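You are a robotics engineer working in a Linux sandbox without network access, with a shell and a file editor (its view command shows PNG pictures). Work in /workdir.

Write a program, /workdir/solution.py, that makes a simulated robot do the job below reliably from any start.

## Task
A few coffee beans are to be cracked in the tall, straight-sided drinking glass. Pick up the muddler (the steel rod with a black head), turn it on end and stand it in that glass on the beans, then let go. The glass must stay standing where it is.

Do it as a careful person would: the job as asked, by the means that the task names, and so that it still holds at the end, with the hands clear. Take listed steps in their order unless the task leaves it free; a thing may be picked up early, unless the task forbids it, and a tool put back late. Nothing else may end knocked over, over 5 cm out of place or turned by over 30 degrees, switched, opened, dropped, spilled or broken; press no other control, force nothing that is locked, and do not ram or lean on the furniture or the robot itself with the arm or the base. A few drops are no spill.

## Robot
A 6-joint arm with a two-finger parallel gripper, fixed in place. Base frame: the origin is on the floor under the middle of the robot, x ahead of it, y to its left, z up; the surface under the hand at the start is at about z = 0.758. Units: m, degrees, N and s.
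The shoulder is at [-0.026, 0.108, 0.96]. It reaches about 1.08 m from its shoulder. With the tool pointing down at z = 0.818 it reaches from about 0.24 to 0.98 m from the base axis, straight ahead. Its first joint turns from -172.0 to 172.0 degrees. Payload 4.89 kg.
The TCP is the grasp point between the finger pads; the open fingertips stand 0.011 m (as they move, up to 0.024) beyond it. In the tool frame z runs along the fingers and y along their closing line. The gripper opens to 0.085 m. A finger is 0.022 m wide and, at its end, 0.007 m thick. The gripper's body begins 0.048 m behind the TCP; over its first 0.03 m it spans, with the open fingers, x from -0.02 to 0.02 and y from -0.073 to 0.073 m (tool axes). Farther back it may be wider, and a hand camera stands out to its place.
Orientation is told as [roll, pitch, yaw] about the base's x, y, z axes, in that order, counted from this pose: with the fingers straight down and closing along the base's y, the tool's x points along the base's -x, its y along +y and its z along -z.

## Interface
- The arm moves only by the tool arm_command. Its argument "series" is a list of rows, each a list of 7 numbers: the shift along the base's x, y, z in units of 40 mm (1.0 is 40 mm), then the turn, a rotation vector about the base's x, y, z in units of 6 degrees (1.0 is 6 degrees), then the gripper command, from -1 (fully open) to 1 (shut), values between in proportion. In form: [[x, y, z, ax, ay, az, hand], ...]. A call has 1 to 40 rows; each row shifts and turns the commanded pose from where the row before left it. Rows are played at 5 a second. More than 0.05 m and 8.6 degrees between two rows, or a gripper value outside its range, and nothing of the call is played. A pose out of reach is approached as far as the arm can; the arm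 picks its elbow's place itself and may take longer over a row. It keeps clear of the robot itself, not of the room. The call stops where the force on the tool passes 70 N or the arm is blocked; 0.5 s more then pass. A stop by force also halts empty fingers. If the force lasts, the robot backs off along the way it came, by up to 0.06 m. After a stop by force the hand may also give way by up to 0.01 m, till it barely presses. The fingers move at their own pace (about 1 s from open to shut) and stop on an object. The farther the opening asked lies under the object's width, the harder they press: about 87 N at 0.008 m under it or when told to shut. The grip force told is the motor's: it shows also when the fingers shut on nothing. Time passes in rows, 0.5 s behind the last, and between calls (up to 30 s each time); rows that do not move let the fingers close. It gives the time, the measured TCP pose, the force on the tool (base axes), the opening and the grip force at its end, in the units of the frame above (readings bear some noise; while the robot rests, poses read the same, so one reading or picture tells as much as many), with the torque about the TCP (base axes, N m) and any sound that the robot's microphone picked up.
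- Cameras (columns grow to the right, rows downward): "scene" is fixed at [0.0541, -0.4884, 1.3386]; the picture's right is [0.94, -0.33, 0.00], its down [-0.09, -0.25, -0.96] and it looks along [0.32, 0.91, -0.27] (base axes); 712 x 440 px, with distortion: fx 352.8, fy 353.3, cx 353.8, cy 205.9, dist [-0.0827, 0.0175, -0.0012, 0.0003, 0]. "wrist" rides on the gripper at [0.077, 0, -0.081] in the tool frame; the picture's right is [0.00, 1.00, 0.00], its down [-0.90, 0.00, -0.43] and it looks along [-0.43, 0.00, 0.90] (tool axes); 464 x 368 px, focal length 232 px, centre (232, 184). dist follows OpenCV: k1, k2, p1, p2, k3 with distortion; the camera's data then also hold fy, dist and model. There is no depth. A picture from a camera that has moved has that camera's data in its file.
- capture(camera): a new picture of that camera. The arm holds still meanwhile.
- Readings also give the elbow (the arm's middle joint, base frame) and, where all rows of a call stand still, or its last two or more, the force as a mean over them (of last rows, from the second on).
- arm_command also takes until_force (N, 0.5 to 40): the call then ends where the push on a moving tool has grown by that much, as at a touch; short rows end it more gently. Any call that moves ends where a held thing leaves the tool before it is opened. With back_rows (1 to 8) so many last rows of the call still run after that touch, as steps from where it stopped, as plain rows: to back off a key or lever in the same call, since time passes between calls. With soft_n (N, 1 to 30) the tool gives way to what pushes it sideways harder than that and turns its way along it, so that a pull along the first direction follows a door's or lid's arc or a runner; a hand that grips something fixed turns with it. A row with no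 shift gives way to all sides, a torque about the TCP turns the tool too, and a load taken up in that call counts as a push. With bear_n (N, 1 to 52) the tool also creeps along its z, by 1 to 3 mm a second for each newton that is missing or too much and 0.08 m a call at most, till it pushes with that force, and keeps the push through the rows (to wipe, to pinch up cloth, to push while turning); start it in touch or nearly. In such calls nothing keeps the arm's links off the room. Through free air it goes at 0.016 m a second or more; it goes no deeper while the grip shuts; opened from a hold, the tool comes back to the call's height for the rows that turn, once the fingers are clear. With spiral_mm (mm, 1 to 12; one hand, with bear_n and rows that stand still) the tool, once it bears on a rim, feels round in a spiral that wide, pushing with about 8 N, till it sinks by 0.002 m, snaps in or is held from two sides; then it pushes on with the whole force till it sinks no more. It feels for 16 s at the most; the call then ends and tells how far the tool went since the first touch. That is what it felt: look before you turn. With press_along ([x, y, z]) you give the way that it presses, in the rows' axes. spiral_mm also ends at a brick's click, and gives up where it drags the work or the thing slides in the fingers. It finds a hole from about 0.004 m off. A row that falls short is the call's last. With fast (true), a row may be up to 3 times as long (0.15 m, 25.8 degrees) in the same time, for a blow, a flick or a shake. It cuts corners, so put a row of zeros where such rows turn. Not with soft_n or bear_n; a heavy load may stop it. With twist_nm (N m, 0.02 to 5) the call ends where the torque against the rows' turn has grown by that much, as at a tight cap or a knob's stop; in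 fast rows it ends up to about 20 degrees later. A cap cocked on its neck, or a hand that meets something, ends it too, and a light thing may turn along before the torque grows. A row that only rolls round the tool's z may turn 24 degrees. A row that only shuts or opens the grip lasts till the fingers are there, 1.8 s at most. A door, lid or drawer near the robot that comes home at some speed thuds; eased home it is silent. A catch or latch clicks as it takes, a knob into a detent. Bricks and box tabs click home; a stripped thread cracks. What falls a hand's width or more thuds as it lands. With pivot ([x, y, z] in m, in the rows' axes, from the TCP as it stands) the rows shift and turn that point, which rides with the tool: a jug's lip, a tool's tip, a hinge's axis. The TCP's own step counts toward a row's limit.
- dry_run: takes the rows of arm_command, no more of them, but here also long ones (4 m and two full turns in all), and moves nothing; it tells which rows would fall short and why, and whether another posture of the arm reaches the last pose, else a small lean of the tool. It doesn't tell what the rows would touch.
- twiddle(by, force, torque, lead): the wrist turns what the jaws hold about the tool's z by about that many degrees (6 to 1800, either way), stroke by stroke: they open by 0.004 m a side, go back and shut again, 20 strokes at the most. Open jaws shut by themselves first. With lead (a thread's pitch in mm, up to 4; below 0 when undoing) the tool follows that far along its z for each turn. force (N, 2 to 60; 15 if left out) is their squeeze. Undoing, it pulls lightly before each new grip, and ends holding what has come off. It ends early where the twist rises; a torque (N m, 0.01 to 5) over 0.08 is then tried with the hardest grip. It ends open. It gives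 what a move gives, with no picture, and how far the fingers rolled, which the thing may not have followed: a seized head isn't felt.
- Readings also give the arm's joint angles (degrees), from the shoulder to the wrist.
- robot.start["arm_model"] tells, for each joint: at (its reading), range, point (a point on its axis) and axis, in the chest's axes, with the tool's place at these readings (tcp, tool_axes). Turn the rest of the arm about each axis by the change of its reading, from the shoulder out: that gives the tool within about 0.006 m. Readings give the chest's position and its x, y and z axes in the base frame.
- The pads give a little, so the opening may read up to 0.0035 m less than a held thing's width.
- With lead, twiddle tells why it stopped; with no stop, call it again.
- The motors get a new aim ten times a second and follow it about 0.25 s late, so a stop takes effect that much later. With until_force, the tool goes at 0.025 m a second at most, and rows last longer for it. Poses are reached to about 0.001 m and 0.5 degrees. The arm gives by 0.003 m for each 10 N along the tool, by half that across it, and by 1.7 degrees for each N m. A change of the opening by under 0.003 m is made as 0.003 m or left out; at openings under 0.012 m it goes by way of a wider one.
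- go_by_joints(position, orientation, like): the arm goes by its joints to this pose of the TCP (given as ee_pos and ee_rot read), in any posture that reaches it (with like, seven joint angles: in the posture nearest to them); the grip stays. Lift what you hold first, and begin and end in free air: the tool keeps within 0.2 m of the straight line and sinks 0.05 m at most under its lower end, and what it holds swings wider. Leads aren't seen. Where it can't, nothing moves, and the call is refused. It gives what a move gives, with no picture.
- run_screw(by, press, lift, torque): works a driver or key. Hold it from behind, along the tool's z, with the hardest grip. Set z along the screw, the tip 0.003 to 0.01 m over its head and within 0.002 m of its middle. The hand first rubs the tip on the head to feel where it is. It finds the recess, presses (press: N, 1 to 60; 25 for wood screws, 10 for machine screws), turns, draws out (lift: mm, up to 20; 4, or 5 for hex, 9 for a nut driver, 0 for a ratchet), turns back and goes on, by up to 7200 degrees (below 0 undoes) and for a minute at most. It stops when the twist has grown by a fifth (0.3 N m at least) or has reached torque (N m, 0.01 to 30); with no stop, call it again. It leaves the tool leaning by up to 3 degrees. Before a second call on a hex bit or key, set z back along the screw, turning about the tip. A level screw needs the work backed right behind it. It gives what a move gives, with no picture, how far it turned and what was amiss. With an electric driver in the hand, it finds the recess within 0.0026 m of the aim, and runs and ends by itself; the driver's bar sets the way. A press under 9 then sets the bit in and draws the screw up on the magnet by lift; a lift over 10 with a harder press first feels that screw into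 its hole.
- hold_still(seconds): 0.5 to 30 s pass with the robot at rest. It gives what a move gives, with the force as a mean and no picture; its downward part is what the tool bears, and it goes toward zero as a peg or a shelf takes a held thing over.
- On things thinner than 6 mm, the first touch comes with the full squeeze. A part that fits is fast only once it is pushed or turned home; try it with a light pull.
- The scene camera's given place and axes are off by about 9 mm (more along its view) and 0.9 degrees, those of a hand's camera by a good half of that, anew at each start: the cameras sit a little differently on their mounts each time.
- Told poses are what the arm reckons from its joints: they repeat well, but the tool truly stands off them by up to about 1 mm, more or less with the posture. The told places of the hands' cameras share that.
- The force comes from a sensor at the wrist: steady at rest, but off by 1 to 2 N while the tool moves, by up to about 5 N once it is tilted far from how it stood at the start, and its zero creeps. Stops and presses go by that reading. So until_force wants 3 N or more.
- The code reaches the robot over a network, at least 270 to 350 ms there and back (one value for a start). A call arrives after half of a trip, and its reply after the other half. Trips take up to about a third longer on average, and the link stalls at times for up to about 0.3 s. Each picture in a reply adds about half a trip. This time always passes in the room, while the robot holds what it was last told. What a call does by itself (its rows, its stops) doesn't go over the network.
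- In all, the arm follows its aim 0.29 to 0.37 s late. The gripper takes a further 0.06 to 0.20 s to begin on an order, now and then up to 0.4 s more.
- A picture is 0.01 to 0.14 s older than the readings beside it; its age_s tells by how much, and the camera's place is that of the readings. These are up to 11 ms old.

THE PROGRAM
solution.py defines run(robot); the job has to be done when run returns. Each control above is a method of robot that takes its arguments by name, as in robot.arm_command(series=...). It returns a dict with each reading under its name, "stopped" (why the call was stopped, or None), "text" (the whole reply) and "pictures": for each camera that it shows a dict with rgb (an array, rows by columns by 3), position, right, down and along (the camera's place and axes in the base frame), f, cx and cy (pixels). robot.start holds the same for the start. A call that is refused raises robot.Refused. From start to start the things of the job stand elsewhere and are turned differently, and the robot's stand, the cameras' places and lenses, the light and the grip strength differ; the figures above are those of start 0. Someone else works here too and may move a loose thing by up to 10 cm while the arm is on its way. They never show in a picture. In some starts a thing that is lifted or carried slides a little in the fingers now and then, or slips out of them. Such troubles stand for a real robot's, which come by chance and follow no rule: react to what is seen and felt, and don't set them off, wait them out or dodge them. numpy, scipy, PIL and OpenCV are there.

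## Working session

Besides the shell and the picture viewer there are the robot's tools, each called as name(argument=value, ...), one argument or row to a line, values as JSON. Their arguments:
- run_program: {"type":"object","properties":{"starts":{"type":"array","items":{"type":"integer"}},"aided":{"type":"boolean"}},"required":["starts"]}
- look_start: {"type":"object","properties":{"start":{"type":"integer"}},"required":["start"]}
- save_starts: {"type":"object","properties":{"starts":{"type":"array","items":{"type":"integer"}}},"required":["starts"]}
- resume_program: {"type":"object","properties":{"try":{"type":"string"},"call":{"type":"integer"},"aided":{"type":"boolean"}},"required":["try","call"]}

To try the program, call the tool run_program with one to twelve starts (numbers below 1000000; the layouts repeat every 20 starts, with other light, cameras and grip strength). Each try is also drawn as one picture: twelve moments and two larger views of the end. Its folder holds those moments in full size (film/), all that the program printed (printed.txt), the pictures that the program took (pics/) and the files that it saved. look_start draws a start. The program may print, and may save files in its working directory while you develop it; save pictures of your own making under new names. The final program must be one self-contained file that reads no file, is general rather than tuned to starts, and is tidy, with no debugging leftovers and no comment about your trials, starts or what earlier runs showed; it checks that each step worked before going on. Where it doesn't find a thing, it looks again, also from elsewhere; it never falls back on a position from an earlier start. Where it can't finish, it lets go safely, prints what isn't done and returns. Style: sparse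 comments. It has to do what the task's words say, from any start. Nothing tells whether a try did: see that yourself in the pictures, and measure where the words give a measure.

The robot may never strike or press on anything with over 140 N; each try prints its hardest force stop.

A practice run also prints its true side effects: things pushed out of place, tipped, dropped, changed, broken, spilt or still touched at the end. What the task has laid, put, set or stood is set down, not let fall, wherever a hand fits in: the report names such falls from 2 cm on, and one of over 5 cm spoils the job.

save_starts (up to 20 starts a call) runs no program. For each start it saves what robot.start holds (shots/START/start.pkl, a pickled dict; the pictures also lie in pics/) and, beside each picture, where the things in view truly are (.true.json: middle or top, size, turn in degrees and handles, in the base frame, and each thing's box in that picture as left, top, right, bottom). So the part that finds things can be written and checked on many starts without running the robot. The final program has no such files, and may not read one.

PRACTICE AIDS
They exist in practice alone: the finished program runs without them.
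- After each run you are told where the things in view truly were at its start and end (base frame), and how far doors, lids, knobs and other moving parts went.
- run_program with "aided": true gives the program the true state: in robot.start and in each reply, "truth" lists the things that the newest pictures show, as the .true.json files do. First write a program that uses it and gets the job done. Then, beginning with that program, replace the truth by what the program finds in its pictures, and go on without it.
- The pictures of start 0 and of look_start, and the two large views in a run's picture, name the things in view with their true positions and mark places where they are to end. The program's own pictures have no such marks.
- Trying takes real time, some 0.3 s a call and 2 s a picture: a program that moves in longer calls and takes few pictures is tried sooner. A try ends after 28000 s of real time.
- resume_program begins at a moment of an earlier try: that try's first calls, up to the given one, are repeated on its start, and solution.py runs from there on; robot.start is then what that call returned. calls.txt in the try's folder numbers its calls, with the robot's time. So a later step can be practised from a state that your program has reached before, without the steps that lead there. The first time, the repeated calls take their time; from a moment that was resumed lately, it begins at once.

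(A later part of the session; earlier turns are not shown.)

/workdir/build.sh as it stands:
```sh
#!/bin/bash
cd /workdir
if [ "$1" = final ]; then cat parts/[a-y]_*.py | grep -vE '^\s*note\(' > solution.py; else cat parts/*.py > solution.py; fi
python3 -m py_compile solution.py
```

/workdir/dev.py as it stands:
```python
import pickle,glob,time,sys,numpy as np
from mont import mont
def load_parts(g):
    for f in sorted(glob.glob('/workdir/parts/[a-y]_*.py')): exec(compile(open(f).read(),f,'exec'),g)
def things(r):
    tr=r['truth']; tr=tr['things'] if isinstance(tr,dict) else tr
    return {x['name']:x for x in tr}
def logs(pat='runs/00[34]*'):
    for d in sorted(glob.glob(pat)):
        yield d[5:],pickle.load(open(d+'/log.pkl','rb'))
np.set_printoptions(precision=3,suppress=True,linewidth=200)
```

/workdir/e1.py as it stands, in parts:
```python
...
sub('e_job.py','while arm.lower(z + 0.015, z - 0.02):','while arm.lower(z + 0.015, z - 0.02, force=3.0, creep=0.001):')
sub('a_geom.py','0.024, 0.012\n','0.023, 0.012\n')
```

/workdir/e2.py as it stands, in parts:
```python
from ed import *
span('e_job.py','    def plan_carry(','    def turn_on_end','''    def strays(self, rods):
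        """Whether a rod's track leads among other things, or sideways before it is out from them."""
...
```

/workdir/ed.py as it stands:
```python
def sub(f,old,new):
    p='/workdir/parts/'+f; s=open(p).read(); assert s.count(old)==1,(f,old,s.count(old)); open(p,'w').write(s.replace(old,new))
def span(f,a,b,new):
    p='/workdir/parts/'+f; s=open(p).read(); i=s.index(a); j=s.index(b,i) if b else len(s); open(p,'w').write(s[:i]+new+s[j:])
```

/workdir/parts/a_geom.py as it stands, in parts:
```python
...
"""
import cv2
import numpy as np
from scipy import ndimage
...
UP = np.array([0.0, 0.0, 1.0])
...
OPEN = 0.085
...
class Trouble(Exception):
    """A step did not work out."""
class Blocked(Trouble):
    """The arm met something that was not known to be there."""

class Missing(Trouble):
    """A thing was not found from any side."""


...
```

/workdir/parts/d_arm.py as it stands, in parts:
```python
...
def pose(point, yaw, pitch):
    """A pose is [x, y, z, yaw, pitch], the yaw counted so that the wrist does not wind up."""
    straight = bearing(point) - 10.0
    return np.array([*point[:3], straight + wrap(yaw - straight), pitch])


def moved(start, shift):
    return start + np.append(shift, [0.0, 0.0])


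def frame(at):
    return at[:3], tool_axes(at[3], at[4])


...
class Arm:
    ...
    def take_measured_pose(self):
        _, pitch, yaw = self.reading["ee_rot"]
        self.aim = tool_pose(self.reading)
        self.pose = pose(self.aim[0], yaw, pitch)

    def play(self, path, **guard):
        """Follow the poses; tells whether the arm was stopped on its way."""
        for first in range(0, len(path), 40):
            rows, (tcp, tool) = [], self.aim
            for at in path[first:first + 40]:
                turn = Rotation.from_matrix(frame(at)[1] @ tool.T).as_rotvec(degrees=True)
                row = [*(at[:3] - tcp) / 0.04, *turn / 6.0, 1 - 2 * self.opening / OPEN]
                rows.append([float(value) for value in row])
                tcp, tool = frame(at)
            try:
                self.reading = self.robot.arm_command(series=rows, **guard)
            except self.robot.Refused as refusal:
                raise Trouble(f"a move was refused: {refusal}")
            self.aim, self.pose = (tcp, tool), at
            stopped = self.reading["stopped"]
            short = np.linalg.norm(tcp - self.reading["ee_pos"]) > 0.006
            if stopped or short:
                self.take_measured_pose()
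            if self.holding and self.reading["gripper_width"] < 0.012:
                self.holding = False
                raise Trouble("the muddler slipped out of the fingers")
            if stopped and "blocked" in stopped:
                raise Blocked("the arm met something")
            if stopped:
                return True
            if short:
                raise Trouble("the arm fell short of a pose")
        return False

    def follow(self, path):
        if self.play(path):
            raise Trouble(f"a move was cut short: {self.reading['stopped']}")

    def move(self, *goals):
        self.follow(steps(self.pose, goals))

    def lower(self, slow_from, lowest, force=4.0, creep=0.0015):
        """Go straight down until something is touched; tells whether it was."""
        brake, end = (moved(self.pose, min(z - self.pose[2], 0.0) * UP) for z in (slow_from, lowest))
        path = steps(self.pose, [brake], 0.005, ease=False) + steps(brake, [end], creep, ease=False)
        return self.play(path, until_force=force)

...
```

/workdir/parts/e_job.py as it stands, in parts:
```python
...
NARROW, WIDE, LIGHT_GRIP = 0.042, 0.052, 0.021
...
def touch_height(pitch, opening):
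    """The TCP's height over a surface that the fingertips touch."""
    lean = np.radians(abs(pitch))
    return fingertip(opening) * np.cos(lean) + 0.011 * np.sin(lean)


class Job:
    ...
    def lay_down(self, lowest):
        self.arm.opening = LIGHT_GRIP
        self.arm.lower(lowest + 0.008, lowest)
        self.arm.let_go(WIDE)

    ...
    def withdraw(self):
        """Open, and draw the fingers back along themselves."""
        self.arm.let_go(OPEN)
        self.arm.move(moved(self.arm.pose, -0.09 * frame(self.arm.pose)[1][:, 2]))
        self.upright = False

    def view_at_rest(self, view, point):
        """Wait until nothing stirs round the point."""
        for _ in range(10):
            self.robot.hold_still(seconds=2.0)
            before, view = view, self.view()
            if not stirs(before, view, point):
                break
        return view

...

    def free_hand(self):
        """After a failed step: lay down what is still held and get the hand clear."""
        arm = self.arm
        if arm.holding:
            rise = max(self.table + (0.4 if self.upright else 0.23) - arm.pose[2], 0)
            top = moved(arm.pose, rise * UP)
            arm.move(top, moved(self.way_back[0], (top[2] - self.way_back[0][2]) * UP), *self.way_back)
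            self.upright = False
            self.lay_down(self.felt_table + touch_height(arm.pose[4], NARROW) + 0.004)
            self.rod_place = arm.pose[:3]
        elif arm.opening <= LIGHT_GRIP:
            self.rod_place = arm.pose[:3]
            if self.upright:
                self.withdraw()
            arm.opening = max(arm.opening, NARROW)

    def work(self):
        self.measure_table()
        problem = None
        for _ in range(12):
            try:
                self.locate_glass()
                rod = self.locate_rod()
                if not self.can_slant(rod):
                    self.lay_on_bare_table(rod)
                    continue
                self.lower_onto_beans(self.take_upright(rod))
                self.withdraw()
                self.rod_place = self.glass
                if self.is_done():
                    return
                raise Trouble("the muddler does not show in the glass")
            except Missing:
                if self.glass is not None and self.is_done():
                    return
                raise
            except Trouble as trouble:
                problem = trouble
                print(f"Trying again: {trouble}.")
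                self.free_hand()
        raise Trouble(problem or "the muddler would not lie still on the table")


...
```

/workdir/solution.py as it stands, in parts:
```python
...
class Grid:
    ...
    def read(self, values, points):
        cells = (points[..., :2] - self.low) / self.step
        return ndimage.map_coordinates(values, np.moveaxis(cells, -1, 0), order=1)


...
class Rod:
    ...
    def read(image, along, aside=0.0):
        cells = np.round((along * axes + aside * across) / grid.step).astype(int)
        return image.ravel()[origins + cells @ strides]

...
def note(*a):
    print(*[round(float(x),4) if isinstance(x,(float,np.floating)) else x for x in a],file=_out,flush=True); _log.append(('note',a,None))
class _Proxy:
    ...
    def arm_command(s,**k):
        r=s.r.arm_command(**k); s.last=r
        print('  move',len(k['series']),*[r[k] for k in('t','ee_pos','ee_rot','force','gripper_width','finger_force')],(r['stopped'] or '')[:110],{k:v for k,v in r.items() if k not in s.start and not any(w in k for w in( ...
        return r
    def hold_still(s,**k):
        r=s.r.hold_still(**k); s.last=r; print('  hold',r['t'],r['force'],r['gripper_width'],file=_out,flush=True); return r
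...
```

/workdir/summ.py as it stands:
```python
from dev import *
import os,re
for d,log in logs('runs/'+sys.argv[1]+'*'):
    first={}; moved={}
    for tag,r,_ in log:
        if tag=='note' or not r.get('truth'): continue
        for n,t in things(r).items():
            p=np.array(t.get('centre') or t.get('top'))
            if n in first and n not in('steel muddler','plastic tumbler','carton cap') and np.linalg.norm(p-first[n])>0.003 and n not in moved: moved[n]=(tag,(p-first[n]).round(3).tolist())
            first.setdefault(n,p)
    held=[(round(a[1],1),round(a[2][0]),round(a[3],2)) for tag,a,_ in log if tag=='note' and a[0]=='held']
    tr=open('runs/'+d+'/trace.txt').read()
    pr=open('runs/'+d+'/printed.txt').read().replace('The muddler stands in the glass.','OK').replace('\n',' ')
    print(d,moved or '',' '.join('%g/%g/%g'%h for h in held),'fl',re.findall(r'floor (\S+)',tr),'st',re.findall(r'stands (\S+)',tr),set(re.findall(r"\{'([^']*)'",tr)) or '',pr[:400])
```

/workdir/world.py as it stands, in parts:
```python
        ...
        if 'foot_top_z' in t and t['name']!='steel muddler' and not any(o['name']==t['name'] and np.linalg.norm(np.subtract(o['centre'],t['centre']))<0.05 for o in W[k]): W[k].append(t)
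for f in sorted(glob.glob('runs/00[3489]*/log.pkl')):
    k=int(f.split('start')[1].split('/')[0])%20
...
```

run_program(
  starts=[300,302,306,307,309,310,311,313,316,317,319,335],
)

```text
start 300: the program ran to its end; ended at 130 s after 55 calls; force stops 0; side effects: none; picture: runs/011_start300/film.png
truly, at the start (base frame, m): steel muddler middle [0.783, 0.42, 0.771], turned -74.0 degrees; serving glass top [0.747, -0.039, 0.772], turned -160.0 degrees; tall glass middle [0.747, -0.039, 0.833], turned -160.0 degrees; grey plastic tub middle [0.962, -0.114, 0.819], turned -51.0 degrees
truly, at the end (base frame, m): steel muddler middle [0.749, -0.053, 0.88], turned 180.0 degrees; serving glass top [0.747, -0.039, 0.772], turned -160.0 degrees; tall glass middle [0.747, -0.039, 0.833], turned -160.0 degrees; grey plastic tub middle [0.962, -0.114, 0.819], turned -51.0 degrees; blue-handled spoon middle [1.029, 0.004, 0.846], turned 129.0 degrees; long steel spoon middle [1.036, -0.037, 0.826], turned -51.0 degrees
The muddler stands in the glass.

start 302: the program ran to its end; ended at 124 s after 55 calls; force stops 0; side effects: none; picture: runs/011_start302/film.png
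truly, at the start (base frame, m): steel muddler middle [0.767, 0.52, 0.782], turned -66.0 degrees; serving glass top [0.747, 0.147, 0.783], turned 148.0 degrees; tall glass middle [0.747, 0.147, 0.844], turned 148.0 degrees
truly, at the end (base frame, m): steel muddler middle [0.735, 0.155, 0.891], turned -161.0 degrees; serving glass top [0.747, 0.147, 0.783], turned 148.0 degrees; tall glass middle [0.747, 0.147, 0.844], turned 148.0 degrees; filter lid middle [0.937, 0.44, 0.991], turned -43.0 degrees; clear plastic cup middle [0.816, 0.446, 0.818], turned -23.0 degrees
The muddler stands in the glass.

start 306: the program ran to its end; ended at 126 s after 57 calls; force stops 0; side effects: none; picture: runs/011_start306/film.png
truly, at the start (base frame, m): steel muddler middle [0.76, 0.432, 0.78], turned -69.0 degrees; serving glass top [0.859, 0.104, 0.782], turned 56.0 degrees
truly, at the end (base frame, m): steel muddler middle [0.848, 0.102, 0.887], turned -145.0 degrees; serving glass top [0.859, 0.104, 0.782], turned 56.0 degrees; tall glass middle [0.859, 0.104, 0.843], turned 56.0 degrees; filter lid middle [0.926, 0.341, 0.989], turned -46.0 degrees; coffee drip filter middle [0.926, 0.341, 0.933], turned -46.0 degrees; filter plate middle [0.926, 0.341, 0.89], turned -46.0 degrees; blue-handled spoon middle [1.04, 0.039, 0.855], turned 134.0 degrees; clear plastic cup middle [0.805, 0.355, 0.817], turned -26.0 degrees; grey plastic tub middle [0.983, -0.084, 0.828], turned -46.0 degrees; cork stopper middle [1.069, 0.289, 0.994], turned -46.0 degrees; long steel spoon middle [1.05, -0.002, 0.836], turned -46.0 degrees; measuring jug middle [0.908, 0.333, 0.826], turned -156.0 degrees; green plastic spoon middle [1.058, 0.061, 0.845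], turned 133.0 degrees; dish rack middle [1.058, -0.103, 0.84], turned -46.0 degrees; corked glass bottle middle [1.069, 0.289, 0.875], turned -46.0 degrees; syrup cap middle [0.992, 0.455, 0.947], turned -40.0 degrees
truly, parts that move: tare button slides from 0 (shut) to 1 (open) mm: -0 at the start, -0 to -0 on the way, -0 at the end
The muddler stands in the glass.

start 307: the program ran to its end; ended at 122 s after 53 calls; force stops 0; side effects: none; picture: runs/011_start307/film.png
truly, at the start (base frame, m): steel muddler middle [0.772, 0.398, 0.776], turned -73.0 degrees; serving glass top [0.704, 0.229, 0.777], turned -141.0 degrees; drawstring middle [0.497, 0.568, 0.771]; tare button middle [0.463, 0.669, 0.78], slid to -0.0 (shut 0.0, open 0.001); cloth bag middle [0.598, 0.563, 0.794]; milk frother middle [0.368, 0.778, 0.786], turned -28.0 degrees; round wooden board middle [0.646, 0.535, 0.776], turned -50.0 degrees; power button middle [0.424, 0.757, 0.78], slid to -0.0 (shut 0.0, open 0.001)
truly, at the end (base frame, m): steel muddler middle [0.709, 0.239, 0.883], turned -141.0 degrees; serving glass top [0.704, 0.23, 0.777], turned -141.0 degrees; tall glass middle [0.704, 0.23, 0.838], turned -141.0 degrees; clear plastic cup middle [0.812, 0.318, 0.813], turned -30.0 degrees; filter lid middle [0.931, 0.297, 0.985], turned -50.0 degrees; coffee drip filter middle [0.931, 0.297, 0.929], turned -50.0 degrees; filter plate middle [0.931, 0.297, 0.885], turned -50.0 degrees; measuring jug middle [0.913, 0.291, 0.822], turned -160.0 degrees; round wooden board middle [0.646, 0.535, 0.776], turned -50.0 degrees; cloth bag middle [0.598, 0.563, 0.794]
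truly, parts that move: tare button slides from 0 (shut) to 1 (open) mm: -0 at the start, -0 to -0 on the way, -0 at the end; power button slides from 0 (shut) to 1 (open) mm: -0 at the start, -0 to -0 on the way, -0 at the end
The muddler stands in the glass.

start 309: the program ran to its end; ended at 124 s after 56 calls; force stops 0; side effects: none; picture: runs/011_start309/film.png
truly, at the start (base frame, m): steel muddler middle [0.793, 0.493, 0.775], turned -66.0 degrees; serving glass top [0.843, 0.18, 0.776], turned -14.0 degrees; drawstring middle [0.5, 0.629, 0.77]; tare button middle [0.454, 0.724, 0.779], slid to -0.0 (shut 0.0, open 0.001); milk frother middle [0.346, 0.821, 0.785], turned -21.0 degrees; power button middle [0.405, 0.807, 0.779], slid to -0.0 (shut 0.0, open 0.001); cloth bag middle [0.6, 0.636, 0.793]; kitchen scale middle [0.496, 0.805, 0.774], turned -59.0 degrees; phone middle [0.308, 0.904, 0.8], turned 7.0 degrees
truly, at the end (base frame, m): steel muddler middle [0.83, 0.178, 0.884], turned 142.0 degrees; serving glass top [0.842, 0.18, 0.776], turned -14.0 degrees; tall glass middle [0.842, 0.18, 0.837], turned -14.0 degrees; filter lid middle [0.964, 0.412, 0.984], turned -43.0 degrees; coffee drip filter middle [0.964, 0.412, 0.928], turned -43.0 degrees; clear plastic cup middle [0.843, 0.419, 0.812], turned -23.0 degrees; filter plate middle [0.964, 0.412, 0.884], turned -43.0 degrees; blue-handled spoon middle [1.096, 0.118, 0.85], turned 137.0 degrees; measuring jug middle [0.947, 0.404, 0.821], turned -153.0 degrees; grey plastic tub middle [1.047, -0.009, 0.823], turned -43.0 degrees; cork stopper middle [1.111, 0.369, 0.988], turned -43.0 degrees; long steel spoon middle [1.109, 0.078, 0.83], turned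 -43.0 degrees
truly, parts that move: tare button slides from 0 (shut) to 1 (open) mm: -0 at the start, -0 to -0 on the way, -0 at the end; power button slides from 0 (shut) to 1 (open) mm: -0 at the start, -0 to -0 on the way, -0 at the end
The muddler stands in the glass.

start 310: the program ran to its end; ended at 124 s after 56 calls; force stops 0; side effects: none; picture: runs/011_start310/film.png
truly, at the start (base frame, m): steel muddler middle [0.749, 0.556, 0.78], turned -66.0 degrees; serving glass top [0.788, 0.313, 0.781], turned -107.0 degrees
truly, at the end (base frame, m): steel muddler middle [0.799, 0.316, 0.887], turned -107.0 degrees; serving glass top [0.788, 0.313, 0.781], turned -107.0 degrees; tall glass middle [0.788, 0.313, 0.842], turned -107.0 degrees; filter lid middle [0.919, 0.474, 0.989], turned -43.0 degrees; coffee drip filter middle [0.919, 0.474, 0.933], turned -43.0 degrees; clear plastic cup middle [0.798, 0.481, 0.817], turned -23.0 degrees; filter plate middle [0.919, 0.474, 0.889], turned -43.0 degrees; measuring jug middle [0.901, 0.465, 0.826], turned -153.0 degrees; cork stopper middle [1.065, 0.429, 0.993], turned -43.0 degrees; blue-handled spoon middle [1.049, 0.178, 0.855], turned 137.0 degrees; long steel spoon middle [1.062, 0.138, 0.835], turned -43.0 degrees; grey plastic tub middle [0.999, 0.052, 0.828], turned -43.0 degrees
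The muddler stands in the glass.

start 311: the program ran to its end; ended at 122 s after 53 calls; force stops 0; side effects: none; picture: runs/011_start311/film.png
truly, at the start (base frame, m): steel muddler middle [0.776, 0.381, 0.765], turned -71.0 degrees; serving glass top [0.673, 0.072, 0.766], turned -169.0 degrees; drawstring middle [0.497, 0.544, 0.76]; cloth bag middle [0.597, 0.541, 0.783]; tare button middle [0.46, 0.643, 0.769], slid to -0.0 (shut 0.0, open 0.001); round wooden board middle [0.646, 0.515, 0.765], turned -48.0 degrees; kitchen scale middle [0.51, 0.72, 0.764], turned -65.0 degrees; milk frother middle [0.362, 0.75, 0.775], turned -26.0 degrees
truly, at the end (base frame, m): steel muddler middle [0.661, 0.068, 0.874], turned -169.0 degrees; serving glass top [0.673, 0.072, 0.766], turned -169.0 degrees; tall glass middle [0.673, 0.072, 0.827], turned -169.0 degrees; clear plastic cup middle [0.818, 0.303, 0.802], turned -28.0 degrees; filter lid middle [0.939, 0.285, 0.974], turned -48.0 degrees
truly, parts that move: tare button slides from 0 (shut) to 1 (open) mm: -0 at the start, -0 to -0 on the way, -0 at the end
The muddler stands in the glass.

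start 313: the program ran to its end; ended at 130 s after 55 calls; force stops 0; side effects: none; picture: runs/011_start313/film.png
truly, at the start (base frame, m): steel muddler middle [0.717, 0.566, 0.777], turned -62.0 degrees; serving glass top [0.656, 0.242, 0.778], turned -73.0 degrees; tall glass middle [0.656, 0.242, 0.839], turned -73.0 degrees
truly, at the end (base frame, m): steel muddler middle [0.644, 0.236, 0.884], turned -150.0 degrees; serving glass top [0.656, 0.242, 0.778], turned -73.0 degrees; tall glass middle [0.656, 0.242, 0.839], turned -73.0 degrees; clear plastic cup middle [0.771, 0.495, 0.813], turned -19.0 degrees; filter lid middle [0.892, 0.496, 0.986], turned -39.0 degrees
The muddler stands in the glass.

start 316: the program ran to its end; ended at 123 s after 53 calls; force stops 0; side effects: none; picture: runs/011_start316/film.png
truly, at the start (base frame, m): steel muddler middle [0.744, 0.584, 0.782], turned -65.0 degrees; serving glass top [0.772, 0.174, 0.784], turned 97.0 degrees; tall glass middle [0.772, 0.174, 0.845], turned 97.0 degrees
truly, at the end (base frame, m): steel muddler middle [0.784, 0.172, 0.889], turned -141.0 degrees; serving glass top [0.773, 0.174, 0.784], turned 97.0 degrees; tall glass middle [0.773, 0.174, 0.845], turned 97.0 degrees; grey plastic tub middle [1.009, 0.088, 0.831], turned -42.0 degrees; blue-handled spoon middle [1.056, 0.215, 0.857], turned 138.0 degrees; filter lid middle [0.917, 0.507, 0.991], turned -42.0 degrees; long steel spoon middle [1.069, 0.176, 0.838], turned -42.0 degrees
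The muddler stands in the glass.

start 317: the program ran to its end; ended at 128 s after 56 calls; force stops 0; side effects: none; picture: runs/011_start317/film.png
truly, at the start (base frame, m): steel muddler middle [0.815, 0.368, 0.772], turned -74.0 degrees; serving glass top [0.793, -0.028, 0.773], turned -5.0 degrees; tare button middle [0.511, 0.645, 0.776], slid to -0.0 (shut 0.0, open 0.001); cloth bag middle [0.644, 0.537, 0.79]
truly, at the end (base frame, m): steel muddler middle [0.779, -0.028, 0.881], turned -169.0 degrees; serving glass top [0.793, -0.028, 0.773], turned -5.0 degrees; tall glass middle [0.793, -0.028, 0.834], turned -5.0 degrees; grey plastic tub middle [0.995, -0.165, 0.82], turned -51.0 degrees; filter lid middle [0.973, 0.264, 0.981], turned -51.0 degrees; blue-handled spoon middle [1.062, -0.047, 0.847], turned 129.0 degrees; coffee drip filter middle [0.973, 0.264, 0.925], turned -51.0 degrees; clear plastic cup middle [0.853, 0.287, 0.809], turned -31.0 degrees; long steel spoon middle [1.069, -0.088, 0.827], turned -51.0 degrees; filter plate middle [0.973, 0.264, 0.881], turned -51.0 degrees
truly, parts that move: tare button slides from 0 (shut) to 1 (open) mm: -0 at the start, -0 to -0 on the way, -0 at the end
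The muddler stands in the glass.

start 319: the program ran to its end; ended at 125 s after 53 calls; force stops 0; side effects: none; picture: runs/011_start319/film.png
truly, at the start (base frame, m): steel muddler middle [0.808, 0.482, 0.78], turned -70.0 degrees; serving glass top [0.759, 0.061, 0.782], turned -66.0 degrees; tall glass middle [0.759, 0.061, 0.843], turned -66.0 degrees
truly, at the end (base frame, m): steel muddler middle [0.771, 0.065, 0.887], turned -164.0 degrees; serving glass top [0.759, 0.061, 0.782], turned -66.0 degrees; tall glass middle [0.759, 0.061, 0.843], turned -66.0 degrees; grey plastic tub middle [1.028, -0.036, 0.828], turned -47.0 degrees
The muddler stands in the glass.

start 335: the program ran to its end; ended at 125 s after 55 calls; force stops 0; side effects: none; picture: runs/011_start335/film.png
truly, at the start (base frame, m): steel muddler middle [0.76, 0.513, 0.77], turned -64.0 degrees; serving glass top [0.537, 0.375, 0.772], turned -10.0 degrees; tall glass middle [0.537, 0.375, 0.833], turned -10.0 degrees; drawstring middle [0.461, 0.637, 0.765]; cloth bag middle [0.561, 0.648, 0.788]; clear plastic cup middle [0.812, 0.441, 0.807], turned -21.0 degrees; round wooden board middle [0.613, 0.628, 0.77], turned -41.0 degrees
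truly, at the end (base frame, m): steel muddler middle [0.527, 0.366, 0.878], turned -139.0 degrees; serving glass top [0.536, 0.374, 0.772], turned -11.0 degrees; tall glass middle [0.536, 0.374, 0.833], turned -11.0 degrees; drawstring middle [0.461, 0.637, 0.765]; cloth bag middle [0.561, 0.648, 0.788]; clear plastic cup middle [0.812, 0.441, 0.807], turned -21.0 degrees
truly, parts that move: tare button slides from 0 (shut) to 1 (open) mm: -0 at the start, -0 to -0 on the way, -0 at the end
The muddler stands in the glass.
```

```bash
cd /workdir && python3 summ.py 011; python3 audit.py 011 | sed 's/hand-clear plastic cup [12][0-9] grip; //; s/rod-clear plastic cup [23][0-9] lay_on_bare_table; //; s/hand-tall glass 2[0-9] withdraw//'
```

```text
011_start300  0/-1/0.74 -0.5/3/0.63 -0.1/0/0.6 fl ['0.0054'] st ['0.8737']  OK 
011_start302  0.9/-1/0.74 0.4/1/0.69 0.1/3/0.59 fl ['0.0026'] st ['0.8075']  OK 
011_start306  0.4/-2/0.84 -0.9/3/0.75 0.5/-4/0.74 fl ['0.0085'] st ['0.8817']  OK 
011_start307  -0.1/0/0.91 0/-1/0.83 -0.3/1/0.83 fl ['0.0026'] st ['0.8617']  OK 
011_start309  0.9/-2/0.66 0.9/-3/0.75 0.7/-1/0.59 fl ['0.0041'] st ['0.9133']  OK 
011_start310  0.1/-3/0.85 -0.1/-3/0.8 -1.3/2/0.68 fl ['0.0004'] st ['0.8422']  OK 
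011_start311  0.6/-4/0.75 -0.1/0/0.64 0/-1/0.68 fl ['0.0044'] st ['0.7805']  OK 
011_start313  -1.3/-2/0.72 -1.1/-3/0.64 -1.3/-2/0.69 fl ['0.0051'] st ['0.7003']  OK 
011_start316  -1.6/-3/0.69 -2.1/-1/0.69 -2.3/0/0.64 fl ['0.0021'] st ['0.8652']  OK 
011_start317  1/-5/0.78 -0.1/0/0.66 0.7/-5/0.67 fl ['0.0109'] st ['0.8669']  OK 
011_start319  0.7/-3/0.79 0.9/-4/0.69 0.5/-3/0.74 fl ['0.0069'] st ['0.827']  OK 
011_start335  0.7/-2/0.62 0.7/-3/0.71 0.4/-1/0.65 fl ['0.0027'] st ['0.8541']  OK 
011_start300 (0.07, [0.0, 0.0]) 
011_start302 (0.07, [0.0, 0.0]) rod-clear plastic cup 19 lay_on_bare_table; 
011_start306 (0.07, [-0.12, -0.02]) 
011_start307 (0.07, [-0.12, -0.02]) 
011_start309 (0.07, [-0.12, -0.02]) 
011_start310 (0.07, [-0.11, -0.04]) 
011_start311 (0.07, [0.0, 0.0]) 
011_start313 (0.07, [-0.11, -0.04]) 
011_start316 (0.07, [-0.11, -0.04]) 
011_start317 (0.125, [0.0, 0.0]) 
011_start319 (0.125, [0.0, 0.0]) 
011_start335 (0.125, [-0.11, -0.3]) rod-measuring jug 19 lay_on_bare_table; 
```

```bash
cd /workdir && cat > e3.py <<'EOF'
from ed import *
sub('a_geom.py','''class Missing(Trouble):''','''class Slipped(Trouble):
    """The muddler left the fingers."""


class Missing(Trouble):''')
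span('d_arm.py','    def play(self','    def move(self','''    def play(self, path, **guard):
        """Follow the poses; tells why the arm was stopped on its way, if it was."""
        for first in range(0, len(path), 40):
            rows, (tcp, tool) = [], self.aim
            for at in path[first:first + 40]:
                turn = Rotation.from_matrix(frame(at)[1] @ tool.T).as_rotvec(degrees=True)
                row = [*(at[:3] - tcp) / 0.04, *turn / 6.0, 1 - 2 * self.opening / OPEN]
                rows.append([float(value) for value in row])
                tcp, tool = frame(at)
            try:
                self.reading = self.robot.arm_command(series=rows, **guard)
            except self.robot.Refused as refusal:
                raise Trouble(f"a move was refused: {refusal}")
            self.aim, self.pose = (tcp, tool), at
            stopped = self.reading["stopped"]
            if stopped and self.holding:
                self.wait(0.5)
            short = np.linalg.norm(tcp - self.reading["ee_pos"]) > 0.006
            if stopped or short:
                self.take_measured_pose()
            if self.holding and self.reading["gripper_width"] < 0.012:
                self.holding = False
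                raise Slipped("the muddler slipped out of the fingers")
            if stopped and "blocked" in stopped:
                raise Blocked("the arm met something")
            if stopped:
                return stopped
            if short:
                raise Trouble("the arm fell short of a pose")
        return None

    def wait(self, seconds):
        self.reading = self.robot.hold_still(seconds=seconds)

    def follow(self, path):
        stopped = self.play(path)
        if stopped:
            raise Trouble(f"a move was cut short: {stopped}")

''')
sub('d_arm.py','return self.play(path, until_force=force)','return bool(self.play(path, until_force=force))')
sub('e_job.py','self.robot.hold_still(seconds=2.0)','self.arm.wait(2.0)')
span('e_job.py','    def free_hand(self):','    def work(self)','''    def put_back(self):
        arm = self.arm
        rise = max(self.table + (0.4 if self.upright else 0.23) - arm.pose[2], 0)
        top, first = moved(arm.pose, rise * UP), self.way_back[0]
        arm.move(top, moved(first, (top[2] - first[2]) * UP), *self.way_back)
        self.upright = False
        self.lay_down(self.felt_table + touch_height(arm.pose[4], NARROW) + 0.004)

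    def free_hand(self):
        """After a failed step: lay down what is still held and open the fingers."""
        arm = self.arm
        if arm.opening > LIGHT_GRIP:
            return
        if arm.holding:
            with suppress(Slipped):
                self.put_back()
        self.rod_place = arm.pose[:3]
        if self.upright:
            self.withdraw()
        arm.opening = max(arm.opening, NARROW)

''')
sub('a_geom.py','import cv2\n','from contextlib import suppress\n\nimport cv2\n')
EOF
python3 e3.py; cat > inject.py <<'EOF'

_LAY=LAYOUTS
_SC={0:('lay_on_bare_table',3),1:('lay_on_bare_table',9),2:('lay_on_bare_table',15),3:('lay_on_bare_table',11),4:('take_upright',3),5:('take_upright',12),6:('take_upright',26),7:('aim_over_glass',4),8:('aim_over_glass',12),9:('aim_over_glass',40),10:('centre_in_rim',1),11:('lower_onto_beans',14),
 12:('lay_on_bare_table',7),13:('take_upright',18),14:('take_upright',26),15:('lay_on_bare_table',13),16:('aim_over_glass',40),17:('aim_over_glass',7),18:('lay_on_bare_table',5),19:('take_upright',7)}
_ac=_Proxy.arm_command
def _inj(s,**k):
    if not hasattr(s,'sc'):
        tr=s.start['truth']; tr=tr['things'] if isinstance(tr,dict) else tr
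        c=[t['centre'] for t in tr if t['name']=='steel muddler'][0]
        s.sc=_SC[int(np.linalg.norm(np.array(_LAY)-c,axis=1).argmin())]
    fn=[f.name for f in _tb.extract_stack() if f.name not in('_p','_inj','play','move','follow','lower','travel','set_fingers','let_go')][-1]
    if s.sc and fn==s.sc[0] and k['series'][0][6]==1:
        n=s.sc[1]; note('INJECT',s.sc); s.sc=None; rows=[list(r) for r in k['series']]+[[0,0,0,0,0,0,1] for _ in range(3)]
        n=min(n,len(rows)-3); rows=rows[:n+2]
        for r in rows[n:]: r[6]=0.25
        _ac(s,series=rows); r=dict(_ac(s,series=[[0,0,0,0,0,0,1]])); r['stopped']='the held thing left'; return r
    return _ac(s,**k)
_Proxy.arm_command=_inj
EOF
python3 - <<'EOF'
import pickle,glob
from dev import things
L={}
for f in sorted(glob.glob('runs/00[3489]*/log.pkl')):
    k=int(f.split('start')[1].split('/')[0])%20
    if k not in L: L[k]=things(pickle.load(open(f,'rb'))[0][1])['steel muddler']['centre']
s=open('inject.py').read().replace('LAYOUTS',str([L[k] for k in range(20)])); open('inject.py','w').write(s)
EOF
./build.sh && cat inject.py >> solution.py
```

```text
(no output)
```

run_program(
  starts=[400,401,402,403,404,405,406,407,408,409,410,411],
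  aided=true,
)

```text
start 400: the program ran to its end; ended at 154 s after 67 calls; force stops 0; side effects: none; picture: runs/012_start400/film.png
truly, at the start (base frame, m): steel muddler middle [0.783, 0.42, 0.771], turned -74.0 degrees; serving glass top [0.747, -0.039, 0.772], turned -160.0 degrees; drawstring middle [0.512, 0.596, 0.766]; cloth bag middle [0.613, 0.589, 0.789]; round wooden board middle [0.66, 0.56, 0.771], turned -51.0 degrees; clear plastic cup middle [0.821, 0.339, 0.807], turned -31.0 degrees
truly, at the end (base frame, m): steel muddler middle [0.758, -0.045, 0.878], turned 175.0 degrees; serving glass top [0.747, -0.039, 0.772], turned -160.0 degrees; tall glass middle [0.747, -0.039, 0.833], turned -160.0 degrees; grey plastic tub middle [0.962, -0.114, 0.819], turned -51.0 degrees; blue-handled spoon middle [1.029, 0.004, 0.846], turned 129.0 degrees; long steel spoon middle [1.036, -0.037, 0.826], turned -51.0 degrees
Trying again: the muddler slipped out of the fingers.
The muddler stands in the glass.

start 401: the program ran to its end; ended at 151 s after 67 calls; force stops 0; side effects: none; picture: runs/012_start401/film.png
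truly, at the start (base frame, m): steel muddler middle [0.786, 0.398, 0.768], turned -74.0 degrees; serving glass top [0.579, 0.226, 0.769], turned -127.0 degrees; tall glass middle [0.579, 0.226, 0.83], turned -127.0 degrees
truly, at the end (base frame, m): steel muddler middle [0.59, 0.231, 0.875], turned 156.0 degrees; serving glass top [0.578, 0.226, 0.769], turned -127.0 degrees; tall glass middle [0.578, 0.226, 0.83], turned -127.0 degrees; clear plastic cup middle [0.825, 0.318, 0.804], turned -31.0 degrees
truly, parts that move: tare button slides from 0 (shut) to 1 (open) mm: -0 at the start, -0 to -0 on the way, -0 at the end
Trying again: the muddler slipped out of the fingers.
The muddler stands in the glass.

start 402: the program ran to its end; ended at 163 s after 69 calls; force stops 0; side effects: none; picture: runs/012_start402/film.png
truly, at the start (base frame, m): steel muddler middle [0.767, 0.52, 0.782], turned -66.0 degrees; serving glass top [0.747, 0.147, 0.783], turned 148.0 degrees
truly, at the end (base frame, m): steel muddler middle [0.735, 0.149, 0.889], turned -93.0 degrees; serving glass top [0.747, 0.147, 0.783], turned 148.0 degrees; tall glass middle [0.747, 0.147, 0.844], turned 148.0 degrees; filter lid middle [0.937, 0.44, 0.991], turned -43.0 degrees; clear plastic cup middle [0.816, 0.446, 0.818], turned -23.0 degrees
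truly, parts that move: swing stopper turns from 0 (shut) to 110 (open) degrees: 0 at the start, 0 to 0 on the way, 0 at the end; tare button slides from 0 (shut) to 1 (open) mm: -0 at the start, -0 to -0 on the way, -0 at the end
Trying again: the muddler slipped out of the fingers.
The muddler stands in the glass.

start 403: the program ran to its end; ended at 160 s after 71 calls; force stops 0; side effects: plastic cup tipped; plastic cup was pushed out of place; picture: runs/012_start403/film.png
truly, at the start (base frame, m): steel muddler middle [0.792, 0.5, 0.768], turned -71.0 degrees; serving glass top [0.492, 0.33, 0.769], turned 124.0 degrees; tall glass middle [0.492, 0.33, 0.83], turned 124.0 degrees; drawstring middle [0.512, 0.661, 0.763]; cloth bag middle [0.612, 0.659, 0.786]; round wooden board middle [0.661, 0.632, 0.768], turned -48.0 degrees; tare button middle [0.474, 0.76, 0.772], slid to -0.0 (shut 0.0, open 0.001); clear plastic cup middle [0.834, 0.421, 0.805], turned -28.0 degrees
truly, at the end (base frame, m): steel muddler middle [0.499, 0.338, 0.875], turned 33.0 degrees; serving glass top [0.492, 0.33, 0.769], turned 124.0 degrees; tall glass middle [0.492, 0.33, 0.83], turned 124.0 degrees
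truly, parts that move: tare button slides from 0 (shut) to 1 (open) mm: -0 at the start, -0 to -0 on the way, -0 at the end
Trying again: the muddler slipped out of the fingers.
The muddler stands in the glass.

start 404: the program ran to its end; ended at 160 s after 69 calls; force stops 0; side effects: none; picture: runs/012_start404/film.png
truly, at the start (base frame, m): steel muddler middle [0.762, 0.475, 0.767], turned -68.0 degrees; serving glass top [0.482, 0.324, 0.769], turned -100.0 degrees; tall glass middle [0.482, 0.324, 0.83], turned -100.0 degrees; cloth bag middle [0.573, 0.623, 0.785]; drawstring middle [0.472, 0.618, 0.762]; round wooden board middle [0.623, 0.599, 0.767], turned -45.0 degrees; clear plastic cup middle [0.809, 0.399, 0.804], turned -25.0 degrees; tare button middle [0.429, 0.715, 0.771], slid to -0.0 (shut 0.0, open 0.001); filter lid middle [0.93, 0.389, 0.976], turned -45.0 degrees
truly, at the end (base frame, m): steel muddler middle [0.47, 0.318, 0.877], turned -83.0 degrees; serving glass top [0.482, 0.324, 0.769], turned -100.0 degrees; tall glass middle [0.482, 0.324, 0.83], turned -100.0 degrees
truly, parts that move: tare button slides from 0 (shut) to 1 (open) mm: -0 at the start, -0 to -0 on the way, -0 at the end
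Trying again: the muddler slipped out of the fingers.
The muddler stands in the glass.

start 405: the program ran to its end; ended at 160 s after 67 calls; force stops 0; side effects: none; picture: runs/012_start405/film.png
truly, at the start (base frame, m): steel muddler middle [0.721, 0.56, 0.766], turned -65.0 degrees; serving glass top [0.741, 0.287, 0.767], turned 128.0 degrees; drawstring middle [0.426, 0.691, 0.761]
truly, at the end (base frame, m): steel muddler middle [0.729, 0.282, 0.876], turned -50.0 degrees; serving glass top [0.742, 0.287, 0.767], turned 128.0 degrees; tall glass middle [0.742, 0.287, 0.828], turned 128.0 degrees; filter lid middle [0.893, 0.482, 0.975], turned -42.0 degrees; clear plastic cup middle [0.772, 0.487, 0.803], turned -22.0 degrees; coffee drip filter middle [0.893, 0.482, 0.919], turned -42.0 degrees; filter plate middle [0.893, 0.482, 0.875], turned -42.0 degrees; measuring jug middle [0.876, 0.473, 0.812], turned -152.0 degrees; blue-handled spoon middle [1.031, 0.19, 0.841], turned 138.0 degrees; cork stopper middle [1.041, 0.441, 0.979], turned -42.0 degrees
Trying again: the muddler slipped out of the fingers.
The muddler stands in the glass.

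start 406: the program ran to its end; ended at 302 s after 153 calls; force stops 0; side effects: none; picture: runs/012_start406/film.png
truly, at the start (base frame, m): steel muddler middle [0.76, 0.432, 0.78], turned -69.0 degrees; serving glass top [0.859, 0.104, 0.782], turned 56.0 degrees; clear plastic cup middle [0.805, 0.355, 0.817], turned -26.0 degrees; cloth bag middle [0.576, 0.586, 0.798]; drawstring middle [0.476, 0.585, 0.775]; round wooden board middle [0.626, 0.561, 0.78], turned -46.0 degrees
truly, at the end (base frame, m): steel muddler middle [0.474, 0.252, 0.873], turned 156.0 degrees; serving glass top [0.859, 0.104, 0.782], turned 56.0 degrees; tall glass middle [0.859, 0.104, 0.843], turned 56.0 degrees; filter lid middle [0.926, 0.341, 0.989], turned -46.0 degrees; coffee drip filter middle [0.926, 0.341, 0.933], turned -46.0 degrees; blue-handled spoon middle [1.04, 0.039, 0.855], turned 134.0 degrees; filter plate middle [0.926, 0.341, 0.89], turned -46.0 degrees; clear plastic cup middle [0.805, 0.355, 0.817], turned -26.0 degrees; grey plastic tub middle [0.983, -0.084, 0.828], turned -46.0 degrees; long steel spoon middle [1.05, -0.002, 0.836], turned -46.0 degrees; cork stopper middle [1.069, 0.289, 0.994], turned -46.0 degrees; measuring jug middle [0.908, 0.333, 0.826], turned -156.0 degrees; green plastic spoon middle [1.058, 0.061, 0.845], turned 133.0 degrees; dish rack middle [1.058, -0.103, 0.84], turned -46.0 degrees; corked glass bottle middle [1.069, 0.289, 0.875], turned -46.0 degrees; syrup cap middle [0.992, 0.455, 0.947], turned -40.0 degrees
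truly, parts that move: tare button slides from 0 (shut) to 1 (open) mm: -0 at the start, -0 to -0 on the way, -0 at the end; power button slides from 0 (shut) to 1 (open) mm: -0 at the start, -0 to -0 on the way, -0 at the end; swing stopper turns from 0 (shut) to 110 (open) degrees: 0 at the start, 0 to 0 on the way, 0 at the end; wire clasp turns from 0 (shut) to 100 (open) degrees: -0 at the start, -0 to -0 on the way, -0 at the end
Trying again: the muddler slipped out of the fingers.
Trying again: there is no room to grip the muddler.
Trying again: there is no room to grip the muddler.
Trying again: there is no room to grip the muddler.
Trying again: there is no room to grip the muddler.
The muddler stands in the glass.

start 407: the program ran to its end; ended at 199 s after 85 calls; force stops 0; side effects: none; picture: runs/012_start407/film.png
truly, at the start (base frame, m): steel muddler middle [0.772, 0.398, 0.776], turned -73.0 degrees; serving glass top [0.704, 0.229, 0.777], turned -141.0 degrees; drawstring middle [0.497, 0.568, 0.771]; cloth bag middle [0.598, 0.563, 0.794]; tare button middle [0.463, 0.669, 0.78], slid to -0.0 (shut 0.0, open 0.001); round wooden board middle [0.646, 0.535, 0.776], turned -50.0 degrees
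truly, at the end (base frame, m): steel muddler middle [0.689, 0.226, 0.884], turned 14.0 degrees; serving glass top [0.701, 0.228, 0.777], turned -141.0 degrees; tall glass middle [0.701, 0.228, 0.838], turned -141.0 degrees; clear plastic cup middle [0.812, 0.318, 0.813], turned -30.0 degrees; filter lid middle [0.931, 0.297, 0.985], turned -50.0 degrees; coffee drip filter middle [0.931, 0.297, 0.929], turned -50.0 degrees; filter plate middle [0.931, 0.297, 0.885], turned -50.0 degrees; measuring jug middle [0.913, 0.291, 0.822], turned -160.0 degrees; round wooden board middle [0.646, 0.535, 0.776], turned -50.0 degrees; cloth bag middle [0.598, 0.563, 0.794]
truly, parts that move: tare button slides from 0 (shut) to 1 (open) mm: -0 at the start, -0 to -0 on the way, -0 at the end
Trying again: the muddler slipped out of the fingers.
The muddler stands in the glass.

start 408: the program ran to its end; ended at 161 s after 76 calls; force stops 0; side effects: none; picture: runs/012_start408/film.png
truly, at the start (base frame, m): steel muddler middle [0.729, 0.512, 0.77], turned -63.0 degrees; serving glass top [0.599, 0.303, 0.771], turned 56.0 degrees; tall glass middle [0.599, 0.303, 0.832], turned 56.0 degrees; clear plastic cup middle [0.783, 0.44, 0.807], turned -20.0 degrees; cloth bag middle [0.529, 0.644, 0.788]; round wooden board middle [0.581, 0.625, 0.77], turned -40.0 degrees
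truly, at the end (base frame, m): steel muddler middle [0.513, 0.266, 0.862], turned -157.0 degrees; serving glass top [0.599, 0.303, 0.771], turned 56.0 degrees; tall glass middle [0.599, 0.303, 0.832], turned 56.0 degrees; clear plastic cup middle [0.783, 0.44, 0.807], turned -20.0 degrees; filter lid middle [0.904, 0.44, 0.979], turned -40.0 degrees
truly, parts that move: tare button slides from 0 (shut) to 1 (open) mm: -0 at the start, -0 to -0 on the way, -0 at the end; swing stopper turns from 0 (shut) to 110 (open) degrees: 0 at the start, 0 to 0 on the way, 0 at the end
Trying again: the muddler slipped out of the fingers.
The muddler stands in the glass.

start 409: the program ran to its end; ended at 224 s after 98 calls; force stops 0; side effects: none; picture: runs/012_start409/film.png
truly, at the start (base frame, m): steel muddler middle [0.793, 0.493, 0.775], turned -66.0 degrees; serving glass top [0.843, 0.18, 0.776], turned -14.0 degrees; drawstring middle [0.5, 0.629, 0.77]; cloth bag middle [0.6, 0.636, 0.793]; tare button middle [0.454, 0.724, 0.779], slid to -0.0 (shut 0.0, open 0.001); round wooden board middle [0.651, 0.614, 0.775], turned -43.0 degrees; milk frother middle [0.346, 0.821, 0.785], turned -21.0 degrees; kitchen scale middle [0.496, 0.805, 0.774], turned -59.0 degrees
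truly, at the end (base frame, m): steel muddler middle [0.848, 0.189, 0.882], turned -150.0 degrees; serving glass top [0.847, 0.177, 0.776], turned -16.0 degrees; tall glass middle [0.847, 0.177, 0.837], turned -16.0 degrees; filter lid middle [0.964, 0.412, 0.984], turned -43.0 degrees; coffee drip filter middle [0.964, 0.412, 0.928], turned -43.0 degrees; clear plastic cup middle [0.843, 0.419, 0.812], turned -23.0 degrees; filter plate middle [0.964, 0.412, 0.884], turned -43.0 degrees; blue-handled spoon middle [1.096, 0.118, 0.85], turned 137.0 degrees; measuring jug middle [0.947, 0.404, 0.821], turned -153.0 degrees; grey plastic tub middle [1.047, -0.009, 0.823], turned -43.0 degrees; long steel spoon middle [1.109, 0.078, 0.83], turned -43.0 degrees; cork stopper middle [1.111, 0.369, 0.988], turned -43.0 degrees
truly, parts that move: tare button slides from 0 (shut) to 1 (open) mm: -0 at the start, -0 to -0 on the way, -0 at the end
Trying again: the muddler slipped out of the fingers.
Trying again: the muddler does not show under the hand.
Trying again: the muddler does not show under the hand.
The muddler stands in the glass.

start 410: the program ran to its end; ended at 201 s after 97 calls; force stops 0; side effects: none; picture: runs/012_start410/film.png
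truly, at the start (base frame, m): steel muddler middle [0.749, 0.556, 0.78], turned -66.0 degrees; serving glass top [0.788, 0.313, 0.781], turned -107.0 degrees; tall glass middle [0.788, 0.313, 0.842], turned -107.0 degrees
truly, at the end (base frame, m): steel muddler middle [0.779, 0.317, 0.887], turned -156.0 degrees; serving glass top [0.787, 0.311, 0.781], turned -105.0 degrees; tall glass middle [0.787, 0.311, 0.842], turned -105.0 degrees; filter lid middle [0.919, 0.474, 0.989], turned -43.0 degrees; coffee drip filter middle [0.919, 0.474, 0.933], turned -43.0 degrees; clear plastic cup middle [0.798, 0.481, 0.817], turned -23.0 degrees; filter plate middle [0.919, 0.474, 0.889], turned -43.0 degrees; measuring jug middle [0.901, 0.465, 0.826], turned -153.0 degrees; cork stopper middle [1.065, 0.429, 0.993], turned -43.0 degrees; blue-handled spoon middle [1.049, 0.178, 0.855], turned 137.0 degrees; long steel spoon middle [1.062, 0.138, 0.835], turned -43.0 degrees; grey plastic tub middle [0.999, 0.052, 0.828], turned -43.0 degrees
truly, parts that move: tare button slides from 0 (shut) to 1 (open) mm: -0 at the start, -0 to -0 on the way, -0 at the end
Trying again: the muddler slipped out of the fingers.
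The muddler stands in the glass.

start 411: the program ran to its end; ended at 174 s after 88 calls; force stops 0; side effects: none; picture: runs/012_start411/film.png
truly, at the start (base frame, m): steel muddler middle [0.776, 0.381, 0.765], turned -71.0 degrees; serving glass top [0.673, 0.072, 0.766], turned -169.0 degrees; tall glass middle [0.673, 0.072, 0.827], turned -169.0 degrees
truly, at the end (base frame, m): steel muddler middle [0.665, 0.063, 0.872], turned 160.0 degrees; serving glass top [0.671, 0.072, 0.766], turned -172.0 degrees; tall glass middle [0.671, 0.072, 0.827], turned -172.0 degrees; clear plastic cup middle [0.818, 0.303, 0.802], turned -28.0 degrees; filter lid middle [0.939, 0.285, 0.974], turned -48.0 degrees
truly, parts that move: tare button slides from 0 (shut) to 1 (open) mm: -0 at the start, -0 to -0 on the way, -0 at the end; power button slides from 0 (shut) to 1 (open) mm: -0 at the start, -0 to -0 on the way, -0 at the end; swing stopper turns from 0 (shut) to 110 (open) degrees: 0 at the start, 0 to 0 on the way, 0 at the end; wire clasp turns from 0 (shut) to 100 (open) degrees: -0 at the start, -0 to -0 on the way, -0 at the end
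Trying again: the muddler slipped out of the fingers.
The muddler stands in the glass.
```

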